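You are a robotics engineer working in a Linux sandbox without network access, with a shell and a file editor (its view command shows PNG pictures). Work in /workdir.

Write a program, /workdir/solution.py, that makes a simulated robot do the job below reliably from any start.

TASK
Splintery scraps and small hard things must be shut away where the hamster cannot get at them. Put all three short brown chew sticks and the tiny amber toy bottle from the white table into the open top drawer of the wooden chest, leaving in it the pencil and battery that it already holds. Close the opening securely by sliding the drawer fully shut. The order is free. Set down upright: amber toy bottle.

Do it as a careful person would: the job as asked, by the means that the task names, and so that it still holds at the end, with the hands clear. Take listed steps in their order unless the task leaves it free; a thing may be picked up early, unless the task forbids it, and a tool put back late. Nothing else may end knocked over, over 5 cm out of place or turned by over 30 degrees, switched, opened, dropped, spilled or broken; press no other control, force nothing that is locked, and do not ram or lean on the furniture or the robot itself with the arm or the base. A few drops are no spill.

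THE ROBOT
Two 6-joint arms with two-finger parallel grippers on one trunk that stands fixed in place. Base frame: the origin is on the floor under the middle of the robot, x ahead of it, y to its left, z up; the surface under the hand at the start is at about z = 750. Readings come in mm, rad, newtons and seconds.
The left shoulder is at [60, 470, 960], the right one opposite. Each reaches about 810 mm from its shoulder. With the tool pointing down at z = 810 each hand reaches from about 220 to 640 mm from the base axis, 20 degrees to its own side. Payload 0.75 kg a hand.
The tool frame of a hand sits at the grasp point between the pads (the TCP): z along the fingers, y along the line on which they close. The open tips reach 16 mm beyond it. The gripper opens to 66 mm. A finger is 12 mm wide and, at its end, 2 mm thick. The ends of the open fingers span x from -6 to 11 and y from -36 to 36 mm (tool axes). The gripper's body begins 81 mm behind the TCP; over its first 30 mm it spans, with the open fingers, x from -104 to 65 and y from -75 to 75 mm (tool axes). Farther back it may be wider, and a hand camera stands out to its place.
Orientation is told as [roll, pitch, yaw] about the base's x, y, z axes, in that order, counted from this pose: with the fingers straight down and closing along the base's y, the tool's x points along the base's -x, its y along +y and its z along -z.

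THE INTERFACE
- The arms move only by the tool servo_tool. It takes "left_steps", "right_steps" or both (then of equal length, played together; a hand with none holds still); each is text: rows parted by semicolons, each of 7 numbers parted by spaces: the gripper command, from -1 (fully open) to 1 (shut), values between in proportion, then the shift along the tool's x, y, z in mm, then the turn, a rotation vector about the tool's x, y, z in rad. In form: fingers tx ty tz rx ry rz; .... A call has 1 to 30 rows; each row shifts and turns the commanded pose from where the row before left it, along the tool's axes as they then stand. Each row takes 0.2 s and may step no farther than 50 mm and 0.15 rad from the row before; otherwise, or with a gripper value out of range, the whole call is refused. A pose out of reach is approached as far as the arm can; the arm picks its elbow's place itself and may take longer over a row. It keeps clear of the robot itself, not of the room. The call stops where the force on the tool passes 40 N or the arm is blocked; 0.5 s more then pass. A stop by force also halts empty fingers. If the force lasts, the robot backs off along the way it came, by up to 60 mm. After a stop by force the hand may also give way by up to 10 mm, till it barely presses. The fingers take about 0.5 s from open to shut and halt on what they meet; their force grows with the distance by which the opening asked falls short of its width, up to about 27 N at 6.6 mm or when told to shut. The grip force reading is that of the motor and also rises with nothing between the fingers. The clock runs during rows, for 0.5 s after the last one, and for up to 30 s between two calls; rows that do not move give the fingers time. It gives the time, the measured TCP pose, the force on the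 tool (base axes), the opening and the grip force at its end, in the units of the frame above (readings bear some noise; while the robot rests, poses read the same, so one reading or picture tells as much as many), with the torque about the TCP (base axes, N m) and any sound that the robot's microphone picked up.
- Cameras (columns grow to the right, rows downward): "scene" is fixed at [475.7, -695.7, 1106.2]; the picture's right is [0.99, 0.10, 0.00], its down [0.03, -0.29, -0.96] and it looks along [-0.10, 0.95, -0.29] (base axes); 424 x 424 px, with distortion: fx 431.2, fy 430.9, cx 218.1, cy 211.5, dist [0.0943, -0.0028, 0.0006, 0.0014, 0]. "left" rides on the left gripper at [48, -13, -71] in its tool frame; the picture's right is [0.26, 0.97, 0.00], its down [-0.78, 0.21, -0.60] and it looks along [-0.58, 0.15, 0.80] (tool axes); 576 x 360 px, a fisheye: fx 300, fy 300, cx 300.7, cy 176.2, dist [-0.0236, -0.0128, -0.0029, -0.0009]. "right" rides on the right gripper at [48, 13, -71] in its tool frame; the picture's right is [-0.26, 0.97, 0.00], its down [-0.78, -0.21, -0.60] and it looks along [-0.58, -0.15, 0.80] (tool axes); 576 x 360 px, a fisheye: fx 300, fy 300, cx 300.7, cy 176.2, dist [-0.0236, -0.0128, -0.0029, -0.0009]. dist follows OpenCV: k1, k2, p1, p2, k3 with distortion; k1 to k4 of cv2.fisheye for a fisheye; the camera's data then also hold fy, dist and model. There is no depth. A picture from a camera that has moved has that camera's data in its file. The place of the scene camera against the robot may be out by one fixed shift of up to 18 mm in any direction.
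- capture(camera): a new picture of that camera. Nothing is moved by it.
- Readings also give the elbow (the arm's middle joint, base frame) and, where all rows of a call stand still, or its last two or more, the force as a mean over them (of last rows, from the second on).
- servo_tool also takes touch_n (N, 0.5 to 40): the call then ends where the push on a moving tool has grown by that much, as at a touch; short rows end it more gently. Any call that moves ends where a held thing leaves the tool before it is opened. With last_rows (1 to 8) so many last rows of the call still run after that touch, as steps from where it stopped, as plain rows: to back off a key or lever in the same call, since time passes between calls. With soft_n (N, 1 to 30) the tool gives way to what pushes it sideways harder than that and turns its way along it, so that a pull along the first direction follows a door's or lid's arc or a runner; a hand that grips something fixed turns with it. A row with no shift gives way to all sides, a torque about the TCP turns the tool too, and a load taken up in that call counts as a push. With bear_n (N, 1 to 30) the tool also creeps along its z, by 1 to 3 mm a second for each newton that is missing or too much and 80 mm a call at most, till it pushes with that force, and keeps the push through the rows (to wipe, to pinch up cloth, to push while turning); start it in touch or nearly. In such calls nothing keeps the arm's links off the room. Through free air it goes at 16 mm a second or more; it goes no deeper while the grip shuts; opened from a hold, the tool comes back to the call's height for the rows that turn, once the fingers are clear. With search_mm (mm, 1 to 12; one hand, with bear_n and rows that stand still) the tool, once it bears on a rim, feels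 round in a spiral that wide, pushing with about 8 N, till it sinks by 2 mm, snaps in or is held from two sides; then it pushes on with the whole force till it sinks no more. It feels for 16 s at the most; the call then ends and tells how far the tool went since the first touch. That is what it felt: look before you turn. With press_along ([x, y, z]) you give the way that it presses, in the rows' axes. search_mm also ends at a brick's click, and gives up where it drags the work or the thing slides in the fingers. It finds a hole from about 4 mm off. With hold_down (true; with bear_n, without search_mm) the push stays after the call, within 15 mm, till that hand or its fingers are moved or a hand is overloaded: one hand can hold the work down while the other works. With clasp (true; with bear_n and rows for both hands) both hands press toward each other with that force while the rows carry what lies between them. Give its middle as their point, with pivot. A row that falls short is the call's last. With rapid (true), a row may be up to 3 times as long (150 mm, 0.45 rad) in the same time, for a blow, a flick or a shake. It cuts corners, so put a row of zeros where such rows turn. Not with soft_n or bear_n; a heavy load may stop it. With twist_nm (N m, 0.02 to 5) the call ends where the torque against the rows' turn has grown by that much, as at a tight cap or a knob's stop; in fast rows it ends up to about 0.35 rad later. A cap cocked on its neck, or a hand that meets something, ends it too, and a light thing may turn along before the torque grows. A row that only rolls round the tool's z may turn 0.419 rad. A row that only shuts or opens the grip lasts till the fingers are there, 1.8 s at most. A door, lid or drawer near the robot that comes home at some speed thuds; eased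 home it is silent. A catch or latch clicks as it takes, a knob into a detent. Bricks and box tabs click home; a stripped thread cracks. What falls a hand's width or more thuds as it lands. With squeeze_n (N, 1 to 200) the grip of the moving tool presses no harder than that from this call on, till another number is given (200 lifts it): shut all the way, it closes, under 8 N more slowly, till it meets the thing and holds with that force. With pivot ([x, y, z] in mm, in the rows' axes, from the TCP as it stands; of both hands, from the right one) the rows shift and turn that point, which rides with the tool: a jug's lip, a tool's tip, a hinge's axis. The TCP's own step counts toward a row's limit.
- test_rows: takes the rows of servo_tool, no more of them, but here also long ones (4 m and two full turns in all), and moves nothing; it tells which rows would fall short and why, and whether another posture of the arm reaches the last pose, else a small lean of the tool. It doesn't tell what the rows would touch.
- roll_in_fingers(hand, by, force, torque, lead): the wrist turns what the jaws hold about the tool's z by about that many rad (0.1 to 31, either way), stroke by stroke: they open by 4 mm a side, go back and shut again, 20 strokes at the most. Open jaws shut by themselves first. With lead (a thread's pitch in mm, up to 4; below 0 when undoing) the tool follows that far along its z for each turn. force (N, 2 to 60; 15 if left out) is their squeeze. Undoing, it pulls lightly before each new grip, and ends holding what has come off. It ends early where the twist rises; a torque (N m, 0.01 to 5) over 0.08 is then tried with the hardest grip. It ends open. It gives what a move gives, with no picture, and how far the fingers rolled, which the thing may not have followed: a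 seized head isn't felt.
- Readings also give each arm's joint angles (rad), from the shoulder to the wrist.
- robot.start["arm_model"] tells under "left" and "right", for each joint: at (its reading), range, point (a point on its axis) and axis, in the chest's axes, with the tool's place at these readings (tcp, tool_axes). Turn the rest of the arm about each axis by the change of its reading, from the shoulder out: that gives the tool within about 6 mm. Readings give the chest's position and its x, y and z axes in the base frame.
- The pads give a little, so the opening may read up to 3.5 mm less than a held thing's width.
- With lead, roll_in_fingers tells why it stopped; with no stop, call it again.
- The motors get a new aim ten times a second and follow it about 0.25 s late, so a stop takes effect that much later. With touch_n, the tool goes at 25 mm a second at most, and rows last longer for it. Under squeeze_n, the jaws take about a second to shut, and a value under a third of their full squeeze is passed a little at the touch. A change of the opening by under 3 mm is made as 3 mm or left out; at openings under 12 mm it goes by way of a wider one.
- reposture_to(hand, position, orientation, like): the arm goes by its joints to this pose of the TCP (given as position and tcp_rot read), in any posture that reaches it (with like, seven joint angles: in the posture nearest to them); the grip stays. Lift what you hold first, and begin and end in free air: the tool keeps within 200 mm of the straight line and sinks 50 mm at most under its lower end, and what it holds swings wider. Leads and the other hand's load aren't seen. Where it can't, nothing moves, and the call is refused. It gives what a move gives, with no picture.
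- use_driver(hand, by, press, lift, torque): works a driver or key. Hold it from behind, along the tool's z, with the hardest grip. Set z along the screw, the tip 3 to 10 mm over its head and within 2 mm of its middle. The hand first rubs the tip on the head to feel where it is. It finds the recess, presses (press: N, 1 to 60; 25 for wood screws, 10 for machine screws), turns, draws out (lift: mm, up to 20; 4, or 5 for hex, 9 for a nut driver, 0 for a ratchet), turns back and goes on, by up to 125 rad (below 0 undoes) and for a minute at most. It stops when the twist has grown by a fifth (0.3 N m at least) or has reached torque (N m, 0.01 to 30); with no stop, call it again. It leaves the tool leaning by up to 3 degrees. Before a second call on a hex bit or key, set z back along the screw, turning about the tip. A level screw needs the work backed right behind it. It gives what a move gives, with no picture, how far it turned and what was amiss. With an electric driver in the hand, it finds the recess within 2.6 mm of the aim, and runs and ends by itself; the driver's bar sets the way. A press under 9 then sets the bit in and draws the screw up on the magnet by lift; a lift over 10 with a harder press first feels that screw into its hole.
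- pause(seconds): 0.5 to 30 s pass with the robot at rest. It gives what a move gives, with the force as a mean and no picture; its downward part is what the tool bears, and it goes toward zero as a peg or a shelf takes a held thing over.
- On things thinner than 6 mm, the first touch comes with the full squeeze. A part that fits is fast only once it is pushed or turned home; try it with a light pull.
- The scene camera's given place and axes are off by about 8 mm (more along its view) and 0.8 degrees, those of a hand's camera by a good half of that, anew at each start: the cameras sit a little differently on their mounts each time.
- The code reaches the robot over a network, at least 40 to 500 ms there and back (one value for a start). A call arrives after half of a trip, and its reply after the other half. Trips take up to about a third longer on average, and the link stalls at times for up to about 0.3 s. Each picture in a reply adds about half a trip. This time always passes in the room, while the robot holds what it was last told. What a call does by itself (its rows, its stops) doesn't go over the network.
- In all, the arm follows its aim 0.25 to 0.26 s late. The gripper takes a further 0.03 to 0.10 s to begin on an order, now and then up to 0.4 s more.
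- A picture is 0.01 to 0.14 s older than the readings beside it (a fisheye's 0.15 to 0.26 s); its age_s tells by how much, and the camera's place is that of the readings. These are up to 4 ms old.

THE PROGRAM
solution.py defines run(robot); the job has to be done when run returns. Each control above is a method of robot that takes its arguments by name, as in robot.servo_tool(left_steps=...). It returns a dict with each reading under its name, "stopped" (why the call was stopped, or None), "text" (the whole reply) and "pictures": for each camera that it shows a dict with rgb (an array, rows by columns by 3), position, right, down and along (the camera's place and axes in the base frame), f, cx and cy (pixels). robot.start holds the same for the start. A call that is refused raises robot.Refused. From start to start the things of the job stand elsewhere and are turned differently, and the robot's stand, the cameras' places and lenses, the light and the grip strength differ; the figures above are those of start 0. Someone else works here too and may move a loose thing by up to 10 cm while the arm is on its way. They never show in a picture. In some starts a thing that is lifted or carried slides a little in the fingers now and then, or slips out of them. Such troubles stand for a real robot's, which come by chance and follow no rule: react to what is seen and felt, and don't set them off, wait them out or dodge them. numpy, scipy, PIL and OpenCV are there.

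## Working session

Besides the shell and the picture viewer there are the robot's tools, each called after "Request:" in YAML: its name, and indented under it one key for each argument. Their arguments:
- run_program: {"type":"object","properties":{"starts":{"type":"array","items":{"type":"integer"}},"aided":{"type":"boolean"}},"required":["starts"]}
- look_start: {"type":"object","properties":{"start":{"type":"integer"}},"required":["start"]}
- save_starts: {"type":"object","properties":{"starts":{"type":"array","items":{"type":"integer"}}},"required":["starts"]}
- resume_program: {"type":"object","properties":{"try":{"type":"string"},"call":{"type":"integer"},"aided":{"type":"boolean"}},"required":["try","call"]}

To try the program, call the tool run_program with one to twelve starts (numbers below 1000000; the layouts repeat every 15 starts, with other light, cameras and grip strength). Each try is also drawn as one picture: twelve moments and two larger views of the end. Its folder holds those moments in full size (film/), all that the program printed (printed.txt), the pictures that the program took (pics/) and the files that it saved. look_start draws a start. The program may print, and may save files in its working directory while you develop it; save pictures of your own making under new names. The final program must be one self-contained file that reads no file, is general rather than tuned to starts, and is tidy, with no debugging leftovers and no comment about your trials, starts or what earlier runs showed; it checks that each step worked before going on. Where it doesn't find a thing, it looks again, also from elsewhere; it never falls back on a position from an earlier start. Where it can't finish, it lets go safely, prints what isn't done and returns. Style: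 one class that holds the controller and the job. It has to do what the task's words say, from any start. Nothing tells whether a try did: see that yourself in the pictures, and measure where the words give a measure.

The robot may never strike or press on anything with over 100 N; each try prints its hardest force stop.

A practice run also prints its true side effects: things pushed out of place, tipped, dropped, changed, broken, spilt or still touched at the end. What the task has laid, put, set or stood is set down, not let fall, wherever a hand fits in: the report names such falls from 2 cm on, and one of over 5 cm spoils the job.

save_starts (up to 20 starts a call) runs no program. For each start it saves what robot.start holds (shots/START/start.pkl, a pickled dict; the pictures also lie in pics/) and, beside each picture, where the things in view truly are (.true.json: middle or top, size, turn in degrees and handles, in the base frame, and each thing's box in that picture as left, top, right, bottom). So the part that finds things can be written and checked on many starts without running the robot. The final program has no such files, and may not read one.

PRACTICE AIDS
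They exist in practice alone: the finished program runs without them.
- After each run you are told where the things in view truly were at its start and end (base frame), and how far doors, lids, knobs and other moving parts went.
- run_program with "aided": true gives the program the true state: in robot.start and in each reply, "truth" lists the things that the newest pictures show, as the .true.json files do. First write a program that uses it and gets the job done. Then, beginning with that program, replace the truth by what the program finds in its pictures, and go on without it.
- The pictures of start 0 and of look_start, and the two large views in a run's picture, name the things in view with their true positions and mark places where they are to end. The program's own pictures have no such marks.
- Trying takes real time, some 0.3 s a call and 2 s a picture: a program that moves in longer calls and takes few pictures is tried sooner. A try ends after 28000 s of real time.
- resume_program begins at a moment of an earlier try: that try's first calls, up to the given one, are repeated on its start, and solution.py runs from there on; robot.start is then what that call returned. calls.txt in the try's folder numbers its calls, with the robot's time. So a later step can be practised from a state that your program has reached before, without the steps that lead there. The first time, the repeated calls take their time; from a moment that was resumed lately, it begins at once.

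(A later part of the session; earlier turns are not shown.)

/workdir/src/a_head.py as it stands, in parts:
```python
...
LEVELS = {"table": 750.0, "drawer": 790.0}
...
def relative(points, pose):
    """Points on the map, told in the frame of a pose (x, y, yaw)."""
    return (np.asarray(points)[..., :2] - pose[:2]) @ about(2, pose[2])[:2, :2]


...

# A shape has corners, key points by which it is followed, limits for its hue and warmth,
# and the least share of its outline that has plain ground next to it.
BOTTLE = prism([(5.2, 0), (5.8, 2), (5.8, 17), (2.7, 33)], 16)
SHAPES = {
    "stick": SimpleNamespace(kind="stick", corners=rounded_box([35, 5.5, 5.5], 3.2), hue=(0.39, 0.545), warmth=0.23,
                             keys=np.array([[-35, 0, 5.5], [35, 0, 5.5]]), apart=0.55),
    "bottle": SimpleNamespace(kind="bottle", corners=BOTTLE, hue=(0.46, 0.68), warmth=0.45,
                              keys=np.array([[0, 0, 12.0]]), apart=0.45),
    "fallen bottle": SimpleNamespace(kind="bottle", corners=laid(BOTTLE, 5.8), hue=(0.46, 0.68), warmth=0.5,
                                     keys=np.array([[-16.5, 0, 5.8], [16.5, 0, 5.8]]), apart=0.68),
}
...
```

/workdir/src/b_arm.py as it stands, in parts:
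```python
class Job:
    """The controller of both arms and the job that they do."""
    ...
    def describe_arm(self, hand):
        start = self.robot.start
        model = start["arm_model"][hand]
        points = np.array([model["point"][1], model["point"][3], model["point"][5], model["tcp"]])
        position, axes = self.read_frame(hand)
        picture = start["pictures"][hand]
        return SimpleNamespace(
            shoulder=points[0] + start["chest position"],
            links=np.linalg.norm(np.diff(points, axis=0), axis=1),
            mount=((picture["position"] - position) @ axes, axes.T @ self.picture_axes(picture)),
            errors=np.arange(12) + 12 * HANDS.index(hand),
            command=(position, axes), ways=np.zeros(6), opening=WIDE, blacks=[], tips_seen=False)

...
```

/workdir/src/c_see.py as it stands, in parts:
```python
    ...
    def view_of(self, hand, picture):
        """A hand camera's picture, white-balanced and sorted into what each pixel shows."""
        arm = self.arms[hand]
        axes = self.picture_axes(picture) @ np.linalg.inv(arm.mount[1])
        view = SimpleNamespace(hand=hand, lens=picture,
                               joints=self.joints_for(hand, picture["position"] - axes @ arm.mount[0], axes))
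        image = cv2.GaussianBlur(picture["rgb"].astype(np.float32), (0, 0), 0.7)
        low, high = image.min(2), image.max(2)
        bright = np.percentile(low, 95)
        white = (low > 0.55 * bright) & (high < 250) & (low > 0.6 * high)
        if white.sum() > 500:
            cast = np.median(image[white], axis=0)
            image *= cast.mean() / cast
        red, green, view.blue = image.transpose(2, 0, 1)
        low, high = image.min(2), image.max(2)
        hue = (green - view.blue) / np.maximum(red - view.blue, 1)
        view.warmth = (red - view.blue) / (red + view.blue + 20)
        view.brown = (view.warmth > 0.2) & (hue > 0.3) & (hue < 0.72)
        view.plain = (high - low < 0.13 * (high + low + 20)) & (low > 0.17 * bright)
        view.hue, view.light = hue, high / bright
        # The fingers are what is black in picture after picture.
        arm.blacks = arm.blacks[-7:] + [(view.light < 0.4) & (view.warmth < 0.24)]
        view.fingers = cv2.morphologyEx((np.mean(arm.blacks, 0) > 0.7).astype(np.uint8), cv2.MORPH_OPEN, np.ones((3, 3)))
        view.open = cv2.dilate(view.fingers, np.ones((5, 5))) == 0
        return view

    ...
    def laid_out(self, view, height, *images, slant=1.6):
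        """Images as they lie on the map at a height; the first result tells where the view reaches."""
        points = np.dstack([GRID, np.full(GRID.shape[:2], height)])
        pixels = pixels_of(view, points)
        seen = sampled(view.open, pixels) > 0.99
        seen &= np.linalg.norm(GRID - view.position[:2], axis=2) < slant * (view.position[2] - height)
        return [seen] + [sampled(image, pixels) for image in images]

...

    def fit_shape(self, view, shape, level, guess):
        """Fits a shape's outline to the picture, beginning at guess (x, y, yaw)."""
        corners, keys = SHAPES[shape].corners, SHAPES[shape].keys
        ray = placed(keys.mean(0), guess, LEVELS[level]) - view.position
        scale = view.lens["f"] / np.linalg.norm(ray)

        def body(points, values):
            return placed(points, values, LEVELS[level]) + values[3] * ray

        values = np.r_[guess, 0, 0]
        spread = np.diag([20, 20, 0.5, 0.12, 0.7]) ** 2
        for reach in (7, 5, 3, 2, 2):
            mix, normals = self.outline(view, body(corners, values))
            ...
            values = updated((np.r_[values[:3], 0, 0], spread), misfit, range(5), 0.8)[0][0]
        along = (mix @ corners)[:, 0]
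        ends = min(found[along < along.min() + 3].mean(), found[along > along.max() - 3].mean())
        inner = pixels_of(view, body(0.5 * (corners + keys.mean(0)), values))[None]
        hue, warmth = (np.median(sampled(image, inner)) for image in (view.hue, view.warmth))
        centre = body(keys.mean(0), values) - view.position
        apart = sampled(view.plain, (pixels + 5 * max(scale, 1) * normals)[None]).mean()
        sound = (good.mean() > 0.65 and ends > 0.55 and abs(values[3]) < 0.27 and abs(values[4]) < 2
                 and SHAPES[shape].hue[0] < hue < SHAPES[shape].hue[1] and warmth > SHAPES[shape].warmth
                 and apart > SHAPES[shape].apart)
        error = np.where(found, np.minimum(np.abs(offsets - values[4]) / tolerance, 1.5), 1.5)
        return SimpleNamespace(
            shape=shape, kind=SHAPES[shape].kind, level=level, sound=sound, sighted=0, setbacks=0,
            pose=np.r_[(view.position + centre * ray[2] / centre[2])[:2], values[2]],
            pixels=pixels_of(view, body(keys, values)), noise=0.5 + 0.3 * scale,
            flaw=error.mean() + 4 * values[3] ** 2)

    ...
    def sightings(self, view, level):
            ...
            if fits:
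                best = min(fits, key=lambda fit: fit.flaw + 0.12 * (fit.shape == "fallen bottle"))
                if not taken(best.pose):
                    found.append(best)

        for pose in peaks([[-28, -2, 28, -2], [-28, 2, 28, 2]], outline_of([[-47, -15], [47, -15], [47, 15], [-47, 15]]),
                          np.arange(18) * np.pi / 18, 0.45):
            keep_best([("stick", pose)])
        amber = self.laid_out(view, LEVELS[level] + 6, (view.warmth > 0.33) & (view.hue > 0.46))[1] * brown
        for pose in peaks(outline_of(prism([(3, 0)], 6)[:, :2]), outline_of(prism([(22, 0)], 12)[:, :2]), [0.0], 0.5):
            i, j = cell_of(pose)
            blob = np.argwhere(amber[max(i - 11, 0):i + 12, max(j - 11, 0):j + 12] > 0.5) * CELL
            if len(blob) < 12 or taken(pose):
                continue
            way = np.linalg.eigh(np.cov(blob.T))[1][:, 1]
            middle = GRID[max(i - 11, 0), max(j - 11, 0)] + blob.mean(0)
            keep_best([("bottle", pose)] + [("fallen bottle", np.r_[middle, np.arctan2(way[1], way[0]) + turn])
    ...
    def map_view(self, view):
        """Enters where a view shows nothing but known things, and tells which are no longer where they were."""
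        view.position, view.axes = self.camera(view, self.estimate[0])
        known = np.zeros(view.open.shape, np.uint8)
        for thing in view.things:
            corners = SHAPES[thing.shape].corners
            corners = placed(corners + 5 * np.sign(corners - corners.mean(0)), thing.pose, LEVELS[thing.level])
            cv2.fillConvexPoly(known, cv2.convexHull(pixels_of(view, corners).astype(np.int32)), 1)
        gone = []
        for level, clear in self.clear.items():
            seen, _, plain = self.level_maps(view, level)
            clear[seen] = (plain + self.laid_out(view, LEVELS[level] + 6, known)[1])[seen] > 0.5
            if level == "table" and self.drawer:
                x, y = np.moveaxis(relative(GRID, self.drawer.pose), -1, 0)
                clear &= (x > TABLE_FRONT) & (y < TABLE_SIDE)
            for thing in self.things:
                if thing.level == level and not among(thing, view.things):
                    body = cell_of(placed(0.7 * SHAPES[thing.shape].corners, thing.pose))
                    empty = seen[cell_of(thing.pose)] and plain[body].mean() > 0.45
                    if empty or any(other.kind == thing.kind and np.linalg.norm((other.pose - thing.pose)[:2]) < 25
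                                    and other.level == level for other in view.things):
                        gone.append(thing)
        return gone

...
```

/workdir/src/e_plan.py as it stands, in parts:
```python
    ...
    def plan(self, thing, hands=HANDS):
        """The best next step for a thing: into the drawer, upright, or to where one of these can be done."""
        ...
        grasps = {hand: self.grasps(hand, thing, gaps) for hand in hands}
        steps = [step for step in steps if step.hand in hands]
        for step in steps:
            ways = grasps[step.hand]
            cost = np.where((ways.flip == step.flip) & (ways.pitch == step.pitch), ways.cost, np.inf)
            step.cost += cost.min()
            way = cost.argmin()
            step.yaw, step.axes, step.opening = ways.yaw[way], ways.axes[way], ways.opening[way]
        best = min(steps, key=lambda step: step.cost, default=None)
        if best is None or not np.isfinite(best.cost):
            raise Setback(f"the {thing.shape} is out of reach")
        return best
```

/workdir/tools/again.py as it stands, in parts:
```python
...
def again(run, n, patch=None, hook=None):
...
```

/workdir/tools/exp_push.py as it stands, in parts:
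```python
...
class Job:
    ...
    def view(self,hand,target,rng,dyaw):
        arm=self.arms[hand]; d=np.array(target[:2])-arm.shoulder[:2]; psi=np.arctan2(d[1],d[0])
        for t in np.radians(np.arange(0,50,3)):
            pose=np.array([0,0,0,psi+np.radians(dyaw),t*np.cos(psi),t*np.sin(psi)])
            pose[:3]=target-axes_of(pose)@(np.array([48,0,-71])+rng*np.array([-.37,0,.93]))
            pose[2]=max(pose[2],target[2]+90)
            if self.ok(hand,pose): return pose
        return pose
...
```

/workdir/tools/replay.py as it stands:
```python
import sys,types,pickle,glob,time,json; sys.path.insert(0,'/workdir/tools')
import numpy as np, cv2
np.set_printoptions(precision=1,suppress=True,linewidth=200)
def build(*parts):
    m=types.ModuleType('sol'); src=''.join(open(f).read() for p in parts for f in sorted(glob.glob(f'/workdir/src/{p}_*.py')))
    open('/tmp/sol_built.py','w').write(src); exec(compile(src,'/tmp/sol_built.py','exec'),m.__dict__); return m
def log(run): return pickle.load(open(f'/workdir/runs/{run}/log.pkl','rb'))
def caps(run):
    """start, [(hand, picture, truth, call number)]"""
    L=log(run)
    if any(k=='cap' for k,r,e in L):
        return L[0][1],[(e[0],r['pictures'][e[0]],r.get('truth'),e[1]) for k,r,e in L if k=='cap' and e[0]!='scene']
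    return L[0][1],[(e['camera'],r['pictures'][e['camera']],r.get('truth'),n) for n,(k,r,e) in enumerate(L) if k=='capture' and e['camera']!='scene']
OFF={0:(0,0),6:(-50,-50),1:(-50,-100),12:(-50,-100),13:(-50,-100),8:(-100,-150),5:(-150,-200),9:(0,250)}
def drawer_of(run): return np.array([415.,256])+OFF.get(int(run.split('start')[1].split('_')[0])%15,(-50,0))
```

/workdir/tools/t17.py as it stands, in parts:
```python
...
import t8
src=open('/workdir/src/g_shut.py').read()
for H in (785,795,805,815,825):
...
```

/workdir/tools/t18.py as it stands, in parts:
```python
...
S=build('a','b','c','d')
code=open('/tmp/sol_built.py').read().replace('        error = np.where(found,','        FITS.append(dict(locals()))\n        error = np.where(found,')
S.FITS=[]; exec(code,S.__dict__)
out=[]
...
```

```bash
cd /workdir/tools; python3 again.py 015_start23 96 100 136 174 215 222 2>&1 | tail -30
```

```text
100 bottle drawer [420.8  12.2] sound good 0.88 ends 1.00 size -0.06 edge -1.28 hue 0.57 warm 0.73 apart 1.00
100 fallen bottle drawer [421.3  19.8] sound good 0.73 ends 1.00 size 0.27 edge 0.32 hue 0.58 warm 0.73 apart 1.00
100 fallen bottle drawer [421.2  17.1] NO good 0.75 ends 1.00 size 0.35 edge 1.48 hue 0.57 warm 0.75 apart 1.00
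136 stick drawer [463.1  61. ] sound good 1.00 ends 1.00 size 0.00 edge -0.81 hue 0.42 warm 0.52 apart 1.00
136 bottle drawer [420.1  12.8] sound good 0.86 ends 1.00 size 0.00 edge -0.90 hue 0.55 warm 0.77 apart 1.00
136 fallen bottle drawer [421.4  19.2] NO good 0.66 ends 1.00 size 0.54 edge 1.92 hue 0.56 warm 0.79 apart 1.00
136 fallen bottle drawer [420.6  16.1] NO good 0.71 ends 1.00 size 0.54 edge 2.54 hue 0.55 warm 0.76 apart 0.96
174 stick drawer [420.3  81.7] sound good 1.00 ends 1.00 size 0.01 edge -0.62 hue 0.49 warm 0.40 apart 1.00
174 stick drawer [464.   60.9] sound good 1.00 ends 1.00 size -0.01 edge -0.83 hue 0.46 warm 0.46 apart 1.00
174 bottle drawer [420.7  12.2] sound good 0.80 ends 1.00 size -0.01 edge -0.85 hue 0.56 warm 0.73 apart 1.00
174 fallen bottle drawer [420.3  17.8] NO good 0.64 ends 1.00 size 0.64 edge 1.82 hue 0.57 warm 0.75 apart 0.98
174 fallen bottle drawer [420.9  14.1] NO good 0.68 ends 0.88 size 0.57 edge 2.10 hue 0.55 warm 0.72 apart 0.95
215 stick drawer [380.7  76.5] sound good 1.00 ends 1.00 size 0.02 edge -0.66 hue 0.46 warm 0.43 apart 1.00
215 stick drawer [418.4  81.9] sound good 1.00 ends 1.00 size 0.01 edge -0.55 hue 0.47 warm 0.40 apart 1.00
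215 stick drawer [460.2  62.1] NO good 0.80 ends 0.29 size -0.02 edge -0.67 hue 0.47 warm 0.40 apart 0.88
215 bottle drawer [417.1  12.8] sound good 1.00 ends 1.00 size -0.04 edge -1.66 hue 0.54 warm 0.72 apart 0.76
215 fallen bottle drawer [419.4  14.9] NO good 0.57 ends 1.00 size 0.48 edge 0.89 hue 0.54 warm 0.71 apart 0.58
215 fallen bottle drawer [421.8  17.1] NO good 0.71 ends 1.00 size 0.53 edge 0.71 hue 0.54 warm 0.74 apart 0.66
215 bottle drawer [446.6  31.3] NO good 0.25 ends 0.73 size 0.45 edge -0.82 hue 0.47 warm 0.40 apart 0.79
215 fallen bottle drawer [456.6  49.5] NO good 0.36 ends 0.62 size -0.25 edge -1.35 hue 0.48 warm 0.40 apart 0.95
215 fallen bottle drawer [455.7  46.1] NO good 0.62 ends 0.67 size -0.15 edge -0.78 hue 0.48 warm 0.39 apart 0.93
222 stick drawer [378.7  79.7] sound good 1.00 ends 1.00 size -0.01 edge -0.39 hue 0.42 warm 0.47 apart 1.00
222 stick drawer [416.5  84.8] sound good 1.00 ends 1.00 size -0.01 edge -0.25 hue 0.44 warm 0.43 apart 1.00
222 stick drawer [458.5  63.8] sound good 1.00 ends 1.00 size -0.01 edge -0.30 hue 0.47 warm 0.37 apart 1.00
222 bottle drawer [414.5  16.2] sound good 0.88 ends 1.00 size 0.20 edge 0.16 hue 0.57 warm 0.66 apart 1.00
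222 fallen bottle drawer [412.   19.3] NO good 0.52 ends 0.00 size 0.27 edge -0.11 hue 0.54 warm 0.54 apart 0.94
222 fallen bottle drawer [419.6   9.4] NO good 0.73 ends 1.00 size 0.50 edge 0.66 hue 0.58 warm 0.62 apart 1.00
```

View /workdir/view/m.png

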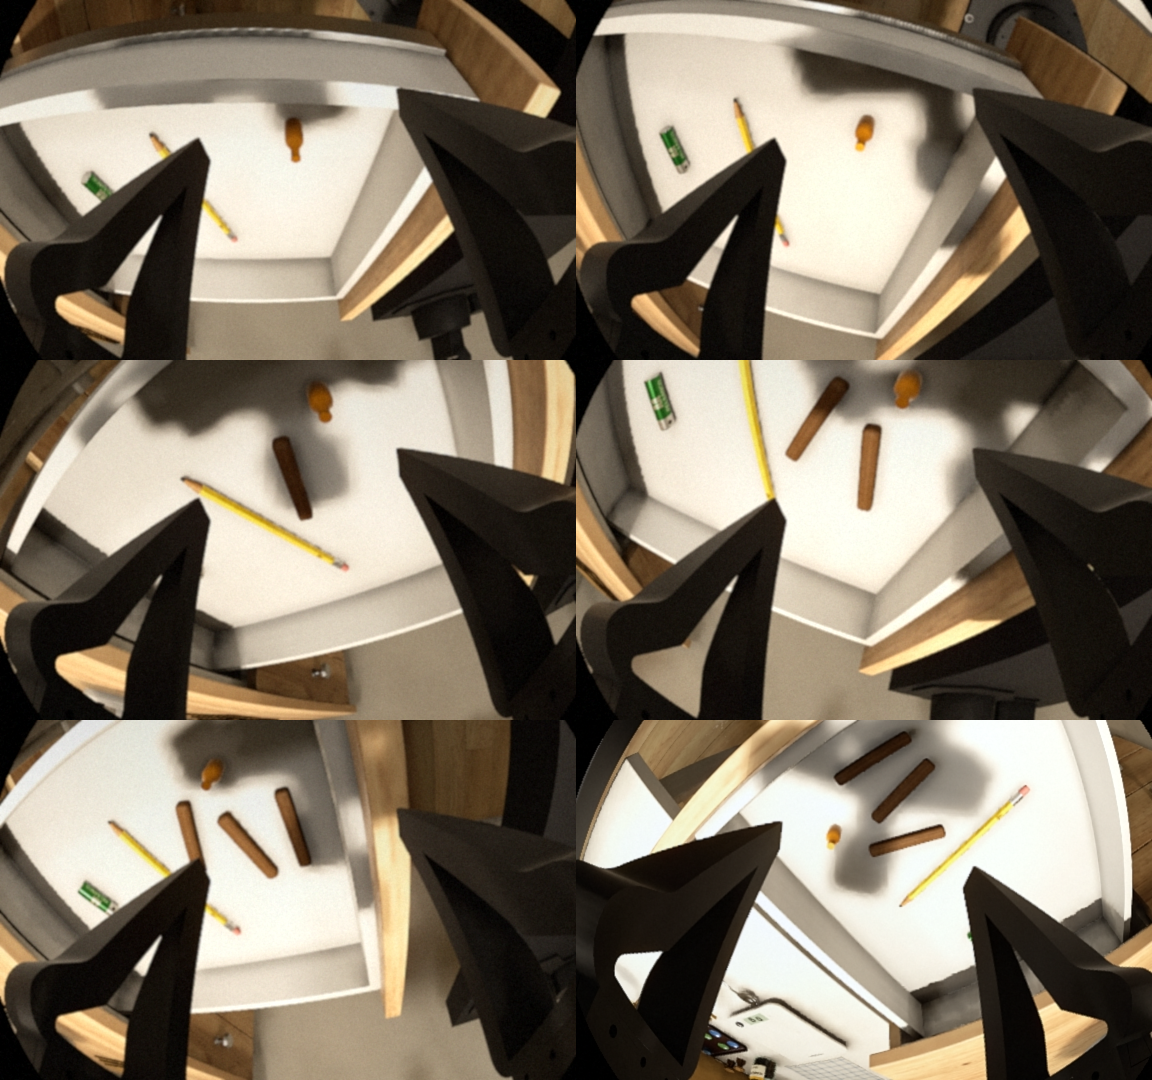

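```bash
cd /workdir; python3 - <<'EOF'
import re
def sub(f,a,b,n=1):
    s=open(f).read(); assert s.count(a)>=1,(f,a); open(f,'w').write(s.replace(a,b) if n==0 else s.replace(a,b,n))
A='src/a_head.py'; C='src/c_see.py'; D='src/d_move.py'; G='src/g_shut.py'
sub(A,'''# A shape has corners, key points by which it is followed, limits for its hue and warmth,
# and the least share of its outline that has plain ground next to it.''','''# A shape has corners, key points by which it is followed, limits for its hue, the least warmth and
# glow (hue plus warmth) of its colour, and the least share of its outline that has plain ground next to it.''')
sub(A,'''hue=(0.39, 0.545), warmth=0.23,
                             keys=np.array([[-35, 0, 5.5], [35, 0, 5.5]]), apart=0.55),''','''hue=(0.39, 0.545), warmth=0.23,
                             glow=0.6, keys=np.array([[-35, 0, 5.5], [35, 0, 5.5]]), apart=0.55),''')
sub(A,'''hue=(0.46, 0.68), warmth=0.45,
                              keys=''','''hue=(0.4, 0.68), warmth=0.45,
                              glow=0.96, keys=''')
sub(A,'''hue=(0.46, 0.68), warmth=0.5,
                                     keys=''','''hue=(0.4, 0.68), warmth=0.5,
                                     glow=0.98, keys=''')
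sub(C,'''    def fit_shape(self, view, shape, level, guess):
        """Fits a shape's outline to the picture, beginning at guess (x, y, yaw)."""
        corners, keys = SHAPES[shape].corners, SHAPES[shape].keys
''','''    def fit_shape(self, view, shape, level, guess):
        """Fits a shape's outline to the picture, beginning at guess (x, y, yaw)."""
        model = SHAPES[shape]
        corners, keys = model.corners, model.keys
''')
sub(C,'''                 and SHAPES[shape].hue[0] < hue < SHAPES[shape].hue[1] and warmth > SHAPES[shape].warmth
                 and apart > SHAPES[shape].apart)''','''                 and model.hue[0] < hue < model.hue[1] and warmth > model.warmth and hue + warmth > model.glow
                 and apart > model.apart)''')
sub(C,"shape=shape, kind=SHAPES[shape].kind, level=level, sound=sound","shape=shape, kind=model.kind, level=level, sound=sound")
sub(C,"(view.warmth > 0.33) & (view.hue > 0.46))[1] * brown","(view.warmth > 0.33) & (view.hue + view.warmth > 0.85))[1] * brown")
EOF
grep -n "view.plain\|view.light" src/*.py; cd tools; cat > t21.py <<'EOF'
from again import *
S,j=again('015_start23',101)
L=log('015_start23'); v=j.view_of('right',L[100][1]['pictures']['right'])
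for (u,w) in [(260,70),(300,80),(350,100),(360,150),(345,170),(250,200)]:
    print(u,w,L[100][1]['pictures']['right']['rgb'][w,u],v.light[w,u].round(2),v.warmth[w,u].round(2),v.hue[w,u].round(2),v.plain[w,u])
cv2.imwrite('/workdir/view/m.png',np.hstack([L[100][1]['pictures']['right']['rgb'][...,::-1],np.dstack([v.plain*255]*3).astype(np.uint8)]))
EOF
python3 t21.py
```

```text
src/c_see.py:21:        view.plain = (high - low < 0.13 * (high + low + 20)) & (low > 0.17 * bright)
src/c_see.py:22:        view.hue, view.light = hue, high / bright
src/c_see.py:24:        arm.blacks = arm.blacks[-7:] + [(view.light < 0.4) & (view.warmth < 0.24)]
src/c_see.py:45:            if np.linalg.norm([u, v] - guess) > 60 or (view.light[v - 10:v + 11, u - 10:u + 11] > 0.45).mean() < 0.6:
src/c_see.py:80:        blue, warmth, light, free = (sampled(image, line) for image in (view.blue, view.warmth, view.light, view.open))
src/c_see.py:118:        apart = sampled(view.plain, (pixels + 5 * max(scale, 1) * normals)[None]).mean()
src/c_see.py:132:        seen, brown, plain = self.laid_out(view, height, view.brown, view.plain)
src/c_see.py:279:            seen, plain = self.laid_out(view, PANEL_TOP, view.plain, slant=2.0)
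260 70 [56 45 32] 0.22 0.16 0.56 False
300 80 [55 44 31] 0.22 0.16 0.53 False
350 100 [79 73 58] 0.32 0.07 0.71 True
360 150 [83 75 62] 0.33 0.06 0.64 True
345 170 [134 122 106] 0.53 0.03 0.58 True
250 200 [253 252 233] 1.12 -0.04 -4.72 True
```

```bash
cd /workdir; python3 - <<'EOF'
def sub(f,a,b,n=1):
    s=open(f).read(); assert s.count(a)>=1,(f,a); open(f,'w').write(s.replace(a,b) if n==0 else s.replace(a,b,n))
A='src/a_head.py'; C='src/c_see.py'; D='src/d_move.py'; G='src/g_shut.py'
sub(C,'''        # The fingers are what is black in picture after picture.
        arm.blacks = arm.blacks[-7:] + [(view.light < 0.4) & (view.warmth < 0.24)]
''','''        view.dark = (view.light < 0.4) & (view.warmth < 0.24)
        # The fingers are what is dark in picture after picture.
        arm.darks = arm.darks[-7:] + [view.dark]
''')
sub(C,"np.mean(arm.blacks, 0)","np.mean(arm.darks, 0)")
sub('src/b_arm.py',"blacks=[]","darks=[]")
sub(C,'''            clear[seen] = (plain + self.laid_out(view, LEVELS[level] + 6, known)[1])[seen] > 0.5
''','''            _, covered, dark = self.laid_out(view, LEVELS[level] + 6, known, view.dark)
            # What was clear and is now dark lies in the hand's shadow.
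            clear[seen] = (plain + covered + dark * clear)[seen] > 0.5
''')
EOF
cd tools; cat > cur.py <<'EOF'
# replays a run's log with the CURRENT source where only perception is exercised (captures), ignoring moves
from replay import *
import glob
def build_cur(patch=None):
    src=''.join(open(f).read() for f in sorted(glob.glob('/workdir/src/[a-y]_*.py')))
    if patch: src=patch(src)
    S=types.ModuleType('sol'); S.FITS=[]; exec(compile(src,'sol','exec'),S.__dict__); return S
def with_cur(S_old,j,names,patch=None):
    S=build_cur(patch)
    for n in names: setattr(S_old.Job,n,S.Job.__dict__[n])
    return S
EOF
cat > t20.py <<'EOF'
from again import *
def patch(s):
    s=s.replace("        best = min(steps, key=lambda step: step.cost, default=None)","        FITS.append(dict(locals()))\n        best = min(steps, key=lambda step: step.cost, default=None)")
    return s
S,j=again('015_start23',180,patch)
# emulate the shadow fix: wipe false clutter near right wall
x,y=np.moveaxis(S.relative(S.GRID,j.drawer.pose),-1,0)
j.clear['drawer'] |= (x>31)&(x<190)&(y<-90)&(y>-150)
th=[t for t in j.things if t.level=='table'][0]
p=j.plan(th); f=S.FITS[-1]
for lev in S.LEVELS:
    st=sorted([s for s in f['steps'] if s.level==lev],key=lambda s:s.cost)
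    for s in st[:4]: print(lev,s.hand,s.pitch,s.flip,round(s.cost,1),s.pose)
EOF
python3 t20.py
```

```text
table right 20 1 50.4 [ 500.  -220.    -2.6]
table right 25 1 50.4 [ 500.  -220.    -2.6]
table right 30 1 50.7 [ 560.  -220.    -2.6]
table right 15 1 50.7 [ 500.  -220.    -2.6]
drawer right 20 1 47.3 [380.   40.   -1.6]
drawer right 25 1 47.4 [380.   60.   -1.6]
drawer right 15 1 47.6 [380.   20.   -1.6]
drawer right 30 1 47.7 [380.   80.   -1.6]
```

```bash
cd /workdir/tools; cat > t22.py <<'EOF'
from replay import *
import glob,os
from scipy.spatial.transform import Rotation as Ro
for d in sorted(glob.glob('/workdir/runs/015_*')):
    L=log(os.path.basename(d)); seq=[]; 
    for n in range(2,len(L)):
        name,r,k=L[n]; ok=False
        if name=='servo_tool':
            h='left' if 'left_steps' in k else 'right'
            rows=np.array([[float(v) for v in x.split()] for x in k[h+'_steps'].split(';')])
            p=L[n-1][1]
            if h+'_position' in p:
                R=Ro.from_euler('xyz',r[h+'_tcp_rot']).as_matrix()@np.diag([-1,1,-1]); s=R@rows[:,1:4].sum(0)
                if -3.5<s[2]<-1.5 and np.hypot(*s[:2])<2 and r[h+'_position'][2]<840:
                    ok=True; seq.append((r[h+'_position'][2]-p[h+'_position'][2], r[h+'_ft_force'][2], np.hypot(r[h+'_position'][0]-60,abs(r[h+'_position'][1]-(470 if h=='left' else -470)))))
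        if not ok and seq:
            print(os.path.basename(d)[4:],n,'r%.0f'%seq[-1][2],' '.join('%.1f/%.0f'%s[:2] for s in seq)); seq=[]
EOF
python3 t22.py
```

```text
start16 68 r560 -2.9/5 -4.3/5 -0.5/6 0.0/10
start16 96 r361 -2.5/6 -2.9/7 -1.9/6 -2.7/6 -2.0/9 -0.4/11 -0.4/16
start16 122 r678 -0.5/6 -2.6/6 -2.1/6 -1.2/8 -0.2/9 0.0/10
start16 149 r563 -4.5/4 -3.0/4 -2.6/4 -1.8/5 -0.8/6 -0.3/7
start16 179 r454 -2.5/5 -2.2/6 -2.8/6 -1.1/12 0.0/15 0.0/18
start16 195 r375 -3.2/6 -1.8/6 -3.2/6 -1.7/6 -2.4/6 -2.7/6 -0.8/11 0.0/18
start16 221 r658 -3.2/5 -1.6/4 -3.0/5 -1.4/8 0.0/10 0.0/12
start16 237 r513 -2.6/5 -2.1/5 -2.2/5 -3.2/5 -2.2/4 -1.6/6 -0.7/7 -0.4/11
start16 260 r705 -3.0/8 -1.5/8 -3.0/8 -0.8/9 0.0/10
start16 276 r613 -2.6/4 -2.1/4 -2.2/5 -3.1/5 -0.8/4 -1.2/6 -0.3/6 -0.1/9
start16 298 r531 -3.6/6 -2.5/6 -2.5/6 -0.4/9 0.0/11
start16 313 r371 -3.0/6 -2.5/6 -2.5/5 -2.3/6 -2.3/6 -1.8/8 -0.8/13 -0.4/17
start16 336 r685 -4.4/8 -1.2/7 -3.0/7 -0.4/7 -0.1/10
start16 352 r582 -2.8/5 -2.0/5 -3.3/4 -1.5/5 -2.9/4 -2.5/6 -0.2/6 -0.4/9
start19 63 r603 -1.3/6 -1.6/4 -3.1/4 -0.7/8 -0.1/10
start19 93 r471 -2.2/6 -2.8/5 -3.4/6 -1.8/7 0.0/9 -0.2/11 -0.2/14 -0.2/13 -0.5/18
start19 134 r569 -2.4/5 -3.9/5 -2.3/5 -1.0/8 -0.1/11 0.0/13
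start19 165 r494 -3.2/6 -1.5/6 -2.5/5 -2.4/6 -2.0/6 -2.2/6 -1.6/9 -0.1/10 -0.1/14
start19 188 r568 -4.8/5 -2.1/6 -0.3/9 -0.1/12
start19 206 r446 -2.6/6 -2.3/5 -3.2/4 -2.7/6 -2.8/5 -1.5/5 -1.2/6 -1.1/9 -0.1/13 -0.1/16
start19 227 r667 -2.5/6 -2.3/5 -0.4/8 -0.1/10
start19 244 r514 -2.6/4 -2.1/5 -4.4/3 -0.8/4 -1.9/5 -2.0/5 -2.0/7 -0.6/7 -0.1/10
start19 266 r545 -2.2/4 -1.6/5 -3.7/4 -0.4/12 -0.1/13
start19 282 r491 -3.5/6 -2.1/4 -2.2/5 -1.8/5 -2.8/5 -1.9/7 -0.1/11 0.0/16
start19 308 r570 -1.7/5 -3.2/4 -1.3/8 -0.1/9 -0.1/12
start19 325 r541 -2.2/5 -3.0/5 -1.9/6 -2.9/6 -4.3/5 -1.3/6 -2.3/8 -0.2/8 -0.2/11
start20 60 r289 -3.0/8 -2.9/6 -2.0/7 -0.3/19 -0.1/29
start20 80 r559 -2.2/6 -2.6/6 -2.6/6 -2.4/5 -2.5/4 -0.7/9 -0.3/11
start20 103 r269 -2.7/6 -2.3/6 -2.3/9 -0.1/19 -0.1/5
start20 121 r269 -2.8/7 -3.2/7 -2.3/7 -0.8/15 -0.2/27
start20 139 r596 -4.9/4 -0.7/6 -1.9/6 -2.7/4 -2.2/8 -0.2/7 -0.4/6
start20 162 r375 -2.2/5 -2.6/5 -2.5/5 -0.5/13 0.0/17
start20 178 r531 -3.1/5 -1.8/3 -3.9/4 -2.8/5 -2.2/4 -1.5/6 0.0/10 -0.1/13
start20 212 r575 -2.1/6 -0.8/6 -2.0/9 0.3/12 -0.1/18 -0.2/18 -0.1/19 0.0/22
start20 226 r661 -3.9/5 -5.2/4 -2.7/4 -1.5/5 -0.2/8 -0.1/8
start21 62 r485 -2.5/5 -2.2/5 -1.9/5 -0.4/11 -0.1/14
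start21 92 r431 -2.9/6 -3.0/4 -3.1/5 -0.2/9 -0.3/11 0.0/14 -1.0/16 -2.1/22 0.0/24 0.0/28
start21 117 r607 -4.2/5 -2.5/5 -1.8/6 0.0/11 0.0/13
start21 145 r516 -2.4/6 -4.1/6 -4.9/4 -1.7/6 -1.1/5 -0.3/10 0.0/10
start21 171 r363 -3.1/6 -2.2/6 -1.8/6 -0.3/14 -0.1/22
start21 187 r412 -2.6/5 -2.4/5 -2.7/5 -2.7/6 -1.5/5 -1.6/8 0.0/13 0.1/17
start21 213 r635 -3.0/5 -2.0/5 -1.1/5 -1.9/6 -0.1/10 0.0/14
start21 232 r460 -2.6/4 -0.8/5 -3.5/5 -1.1/5 -3.3/4 -2.5/4 -1.3/4 -0.8/6 -0.9/9 0.0/12 -0.1/15
start21 256 r508 -2.4/5 -2.5/5 -1.4/7 0.0/8 -0.1/10
start21 272 r410 -3.9/5 -2.9/6 -2.8/6 -2.0/7 -3.2/6 -1.1/8 -0.1/12 -0.1/18
start21 298 r641 -3.4/5 -2.6/6 -2.8/5 -3.2/7 -0.1/8 -0.1/12
start21 315 r582 -2.3/5 -1.0/5 -1.4/6 -3.1/5 -2.5/6 -1.9/5 -4.3/5 -0.1/6 -0.2/7
start21 340 r611 -2.4/6 -0.9/5 -1.8/5 -2.8/5 -2.0/10 -0.1/11 0.0/15
start21 356 r414 -2.8/6 -1.8/6 -3.1/5 -1.9/6 -3.3/7 -1.7/8 -0.1/12 -0.1/17
start21 380 r632 -3.7/6 -2.5/5 -0.4/5 -0.2/8
start21 396 r583 -2.5/6 -3.5/6 -1.9/5 -3.8/4 -3.1/3 -1.1/4 0.0/6 -0.1/8
start22 66 r593 -2.4/6 -3.9/5 -0.2/7 -0.1/10
start22 95 r462 -3.1/6 -1.9/6 -2.5/6 -2.9/6 -2.6/7 -0.1/9 0.1/12 -0.2/15
start22 115 r590 -3.9/6 -0.2/5 -2.4/8 0.0/10 0.0/14
start22 130 r489 -3.3/5 -1.2/5 -3.9/5 -1.9/6 -3.7/4 -2.1/5 -0.6/8 0.0/12
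start22 157 r567 -4.3/5 -2.2/4 -1.0/7 0.0/10 -0.1/13
start22 173 r491 -3.1/5 -3.1/4 -0.8/6 -2.8/5 -2.8/6 -1.8/7 -0.2/12 -0.2/16
start22 202 r527 -2.9/5 -3.9/5 -2.1/5 -2.5/7 0.0/10 0.0/14
start22 219 r444 -3.7/5 -3.3/5 -2.4/5 -2.0/5 -3.7/6 -2.4/5 -1.1/8 0.0/13 0.1/18
start22 243 r597 -2.8/4 -3.8/5 -0.9/8 0.0/12 -0.1/13
start22 260 r515 -2.5/5 -2.3/6 -3.2/7 -1.4/6 -3.8/5 -0.2/6 -2.0/7 -0.2/9 0.0/12
start22 282 r677 -1.1/6 -1.1/6 -3.5/6 -2.6/6 0.0/9 0.1/11
start22 289 r679 -0.8/6 0.0/10 -0.1/12 -0.2/13 0.0/15
start22 307 r456 -2.1/6 -1.7/6 -2.3/6 -2.1/6 -2.4/6 -2.6/5 -3.1/6 -2.2/7 0.1/11 0.0/15
start22 332 r581 -4.4/5 -0.8/5 -3.2/5 -1.2/5 -0.3/10 0.0/13
start22 348 r542 -3.8/5 -2.6/5 -2.2/6 -1.7/5 -3.2/5 -2.1/6 -0.3/9 -0.2/12
start23 59 r415 -2.8/6 -2.4/6 -1.3/10 -0.1/17 -0.1/23
start23 89 r603 -4.3/4 -1.7/5 -0.8/5 -3.5/4 -0.9/5 -3.7/3 -1.4/6 -2.4/5 -1.2/9 -0.1/12 0.0/13 -0.1/16 -0.3/15
start23 112 r449 -2.0/6 -2.8/6 -0.8/9 -0.1/16
start23 129 r669 -4.2/4 -4.0/4 -0.1/4 -3.6/4 -2.6/4 -0.1/5 -1.4/7 0.0/9 0.1/10
start23 151 r324 -2.9/7 -1.6/7 -2.1/9 -0.2/15 -0.2/20
start23 167 r660 -3.5/3 0.1/4 -3.4/5 -1.9/5 -1.4/5 -2.1/7 0.0/6 -0.4/8
start23 190 r624 -4.2/4 -2.1/6 0.0/8 -0.1/11
start23 208 r643 -1.4/7 -2.3/6 -2.4/6 -3.0/5 -1.3/7 -0.1/11 0.0/10 0.3/11 0.1/18 0.2/16
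```

```bash
cd /workdir; tail -32 runs/015_start19/say.txt | cut -c1-230; echo; for s in 16 20 21 22 23; do tail -12 runs/015_start$s/say.txt | cut -c1-170; echo; done
```

```text
   . #371 t522 push 19.1 F [-10.2, 1.3, 3.6] [128.1]
   . #372 t523 push 15.0 F [-15.8, 1.7, 8.8] [111.6]
   . #373 t524 push 19.5 F [-6.9, 1.5, 8.3] [92.5]
   . #374 t526 push 13.3 F [-19.7, 3.3, 7.6] [79.3]
#374 t526 stroke [52.7  0. ] False left 86.0 [79.3] F [-19.7, 3.3, 7.6]
   . #375 t527 l [593. 378. 863.] err [ 0.7  0.7 -6.8] [-0.1  0.2  0.1] F [19.5, -1.6, -6.2]
   . #376 t529 l [598. 374. 819.] err [2.  0.1 7.9] [ 0.2 -1.   0.5] F [-17.3, 5.7, 2.9]
   . #377 t530 push 17.4 F [-10.1, 3.2, 9.0] [76.7]
   . #378 t532 push 18.1 F [-12.9, 3.5, 8.7] [59.1]
   . #379 t534 push 17.7 F [-9.6, 2.1, 7.5] [41.6]
   . #380 t535 push 17.3 F [-10.4, 3.6, 6.7] [24.7]
   . #381 t536 push 3.1 F [-9.3, 3.7, 7.0] [21.6]
#381 t536 stroke [56.  0.] False left 27.2 [21.6] F [-9.3, 3.7, 7.0]
   . #382 t538 l [647. 372. 822.] err [-1.8 -2.5 -7. ] [ 0.7  1.  -0.5] F [17.1, -3.6, -10.1]
   . #383 t541 l [656. 374. 819.] err [-0.3  1.6  7.1] [ 0.2 -0.9 -0. ] F [-21.2, 4.3, 2.7]
   . #384 t542 push 17.6 F [-8.0, 2.5, 8.2] [19.8]
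   . #385 t543 push 4.2 F [-24.1, 5.9, 9.3] [15.7]
   . #386 t544 push 3.7 F [-12.0, 3.2, 6.9] [12.0]
   . #387 t545 push 2.8 F [-13.8, 3.9, 7.9] [9.2]
   . #388 t546 push 2.3 F [-14.7, 4.6, 7.6] [7.0]
   . #389 t547 push 2.3 F [-12.0, 3.9, 8.2] [4.6]
   . #390 t548 push 3.1 F [-11.0, 2.0, 7.0] [1.7]
   !! 391 None [('heard', 'click')]
   . #391 t549 push 1.9 F [-12.2, 1.4, 9.4] [-0.0]
   . #392 t550 push 0.3 F [-18.8, 2.3, 12.0] [-0.0]
   . #393 t550 push 0.6 F [-26.9, 2.4, 17.2] [-0.0]
#393 t550 stroke [47.2 40. ] True left 5.4 [-0.0] F [-26.9, 2.4, 17.2]
   !! 394 stopped in row 1 (left hand): the force on the tool passed its limit at 41 N (the readings are from after the stop); the commanded pose is now the measured one []
SETBACK stopped in row 1 (left hand): the force on the tool passed its limit at 41 N (the readings are from after the stop); the commanded pose is now the measured one
   !! 395 stopped in row 6 (left hand): the force on the tool passed its limit at 40 N (the readings are from after the stop); the commanded pose is now the measured one []
SETBACK stopped in row 6 (left hand): the force on the tool passed its limit at 40 N (the readings are from after the stop); the commanded pose is now the measured one
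#395 t553 end bd[487.8 216.7] sd[460.1 300.7] sd[460.2 160. ] sd[577.5 343.4]

   . #416 t612 push 2.3 F [-27.7, 8.8, 9.5] [5.0]
   . #417 t613 push 3.1 F [-19.8, 5.6, 7.5] [2.1]
   !! 418 None [('heard', 'click')]
   . #418 t614 push 2.3 F [-13.0, 0.9, 9.8] [-0.0]
   . #419 t615 push 0.3 F [-24.8, 3.9, 13.8] [-0.0]
   !! 420 stopped in row 1 (left hand): the force on the tool passed its limit at 48 N (the readings are from after the stop); the commanded pose is now the measured one 
SETBACK stopped in row 1 (left hand): the force on the tool passed its limit at 48 N (the readings are from after the stop); the commanded pose is now the measured one
#420 t616 stroke [54. 40.] True left 7.5 [-0.0] F [-5.9, 2.6, -0.9]
   . #421 t618 l [639. 268. 822.] err [ 1.2  1.2 -5.2] [0.1 0.2 0.1] F [18.9, -9.6, -8.5]
   . #422 t619 l [641. 269. 836.] err [-2.   0.9 -1.5] [ 0.7  0.4 -0.1] F [-3.3, 2.8, -7.4]
   . #423 t623 l [ 300.  470. 1030.] err [0.2 1.7 4.9] [-0.2 -1.9  0. ] F [10.8, -1.3, 4.2]
#423 t623 end bd[476.6  77.7] sd[480.  161.3] sd[599.8 162.4] sd[518.3  99.1]

   . #293 t493 push 2.2 F [-8.7, 2.8, 7.7] [7.3]
   . #294 t494 push 2.9 F [-7.7, 2.1, 6.6] [4.4]
   . #295 t495 push 2.0 F [-15.0, 7.7, 7.2] [2.3]
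   !! 296 None [('heard', 'click')]
   . #296 t496 push 2.6 F [-16.8, 6.7, 7.7] [-0.0]
   . #297 t498 push 0.1 F [-19.1, 6.2, 11.2] [-0.0]
   . #298 t499 push 0.0 F [-27.2, 11.4, 12.2] [-0.0]
#298 t499 stroke [52.8 40. ] True left 9.5 [-0.0] F [-27.2, 11.4, 12.2]
   . #299 t501 l [535. 173. 817.] err [ 7.2  3.6 -0.8] [ 0.7 -0.4 -0.7] F [12.4, -8.9, -8.4]
   . #300 t502 l [542. 177. 867.] err [-1.7  1.4 -2.1] [ 0.3  0.1 -0.1] F [-1.1, 0.8, -8.0]
   . #301 t507 l [ 300.  470. 1030.] err [-3.4  3.9  1.7] [-0.9 -0.4 -0.2] F [11.4, -1.4, 3.6]
#301 t507 end bd[400.4  -8. ] sd[382.2  45.1] sd[358.7 -18.9] sd[376.3 117.5]

   . #459 t661 push 3.9 F [-7.5, 0.4, 7.6] [3.0]
   . #460 t662 push 0.6 F [-18.5, 3.6, 9.0] [2.3]
   !! 461 None [('heard', 'click')]
   . #461 t663 push 2.6 F [-15.1, 1.3, 10.4] [-0.0]
   . #462 t664 push 0.5 F [-20.8, 0.4, 13.8] [-0.0]
   !! 463 stopped in row 1 (left hand): the force on the tool passed its limit at 48 N (the readings are from after the stop); the commanded pose is now the measured one 
SETBACK stopped in row 1 (left hand): the force on the tool passed its limit at 48 N (the readings are from after the stop); the commanded pose is now the measured one
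#463 t665 stroke [51. 40.] True left 2.9 [-0.0] F [-4.3, -1.0, 0.9]
   . #464 t667 l [631. 332. 819.] err [-0.8  2.2 -4.5] [ 0.1  0.4 -0.4] F [16.3, -6.6, -8.4]
   . #465 t668 l [630. 335. 835.] err [-0.7 -0.4  0.3] [ 0.2 -0.1  0.1] F [1.4, 0.6, -9.2]
   . #466 t672 l [ 300.  470. 1030.] err [1.2 1.  4. ] [-0.9 -1.3 -0.9] F [11.6, -1.3, 3.1]
#466 t672 end st[663.5  33.2] bd[478.6 169.3] sd[465.2 257.1] sd[522.3 120.1] sd[601.3 255.9]

   . #410 t550 push 3.0 F [-12.0, 2.4, 8.6] [3.4]
   . #411 t551 push 1.9 F [-19.9, 4.0, 10.1] [1.6]
   !! 412 None [('heard', 'click')]
   . #412 t552 push 1.8 F [-14.4, 1.3, 11.5] [-0.0]
   . #413 t553 push 0.6 F [-23.9, 0.2, 16.5] [-0.0]
   !! 414 stopped in row 1 (left hand): the force on the tool passed its limit at 50 N (the readings are from after the stop); the commanded pose is now the measured one 
SETBACK stopped in row 1 (left hand): the force on the tool passed its limit at 50 N (the readings are from after the stop); the commanded pose is now the measured one
#414 t554 stroke [52. 40.] True left 7.1 [-0.0] F [-6.3, 0.2, 2.5]
   . #415 t556 l [630. 383. 822.] err [ 0.5  1.1 -6.9] [ 0.2  0.3 -0.2] F [17.2, -5.2, -8.1]
   . #416 t557 l [630. 385. 835.] err [-0.3 -0.6  0.4] [ 0.  -0.2 -0.2] F [3.2, 0.8, -9.4]
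   . #417 t560 l [ 300.  470. 1030.] err [-2.2 -1.4  0.4] [-1.5 -1.4 -1.4] F [12.7, -1.0, 4.5]
#417 t560 end bd[489.9 299.3] sd[461.  199.7] sd[504.9 217.3] sd[580.5 339.8]

   . #277 t438 push 2.8 F [-31.0, 13.7, 12.7] [9.2]
   . #278 t439 push 2.8 F [-24.6, 9.8, 11.3] [6.3]
   . #279 t440 push 2.7 F [-24.8, 9.5, 10.4] [3.7]
   !! 280 None [('heard', 'click')]
   . #280 t441 push 3.2 F [-18.2, 4.0, 10.1] [0.5]
   . #281 t442 push 0.9 F [-27.8, 8.5, 15.3] [-0.0]
   . #282 t443 push 0.1 F [-32.0, 6.0, 17.1] [-0.0]
#282 t443 stroke [54.1 40. ] True left 6.6 [-0.0] F [-32.0, 6.0, 17.1]
   . #283 t445 l [586. 218. 820.] err [ 7.5  4.2 -3.8] [ 0.2 -0.5 -1.5] F [13.6, -10.1, -8.9]
   . #284 t446 l [593. 222. 836.] err [-2.3  1.5 -1.5] [ 0.6  0.2 -0. ] F [13.0, -7.3, -9.1]
   . #285 t451 l [ 300.  470. 1030.] err [-1.1  0.7  3.4] [-1.2 -0.8 -0.7] F [11.2, -0.3, 2.9]
#285 t451 end bd[415.7  15.6] sd[458.9  64. ] sd[416.4  85.1] sd[378.8  79.9]
```

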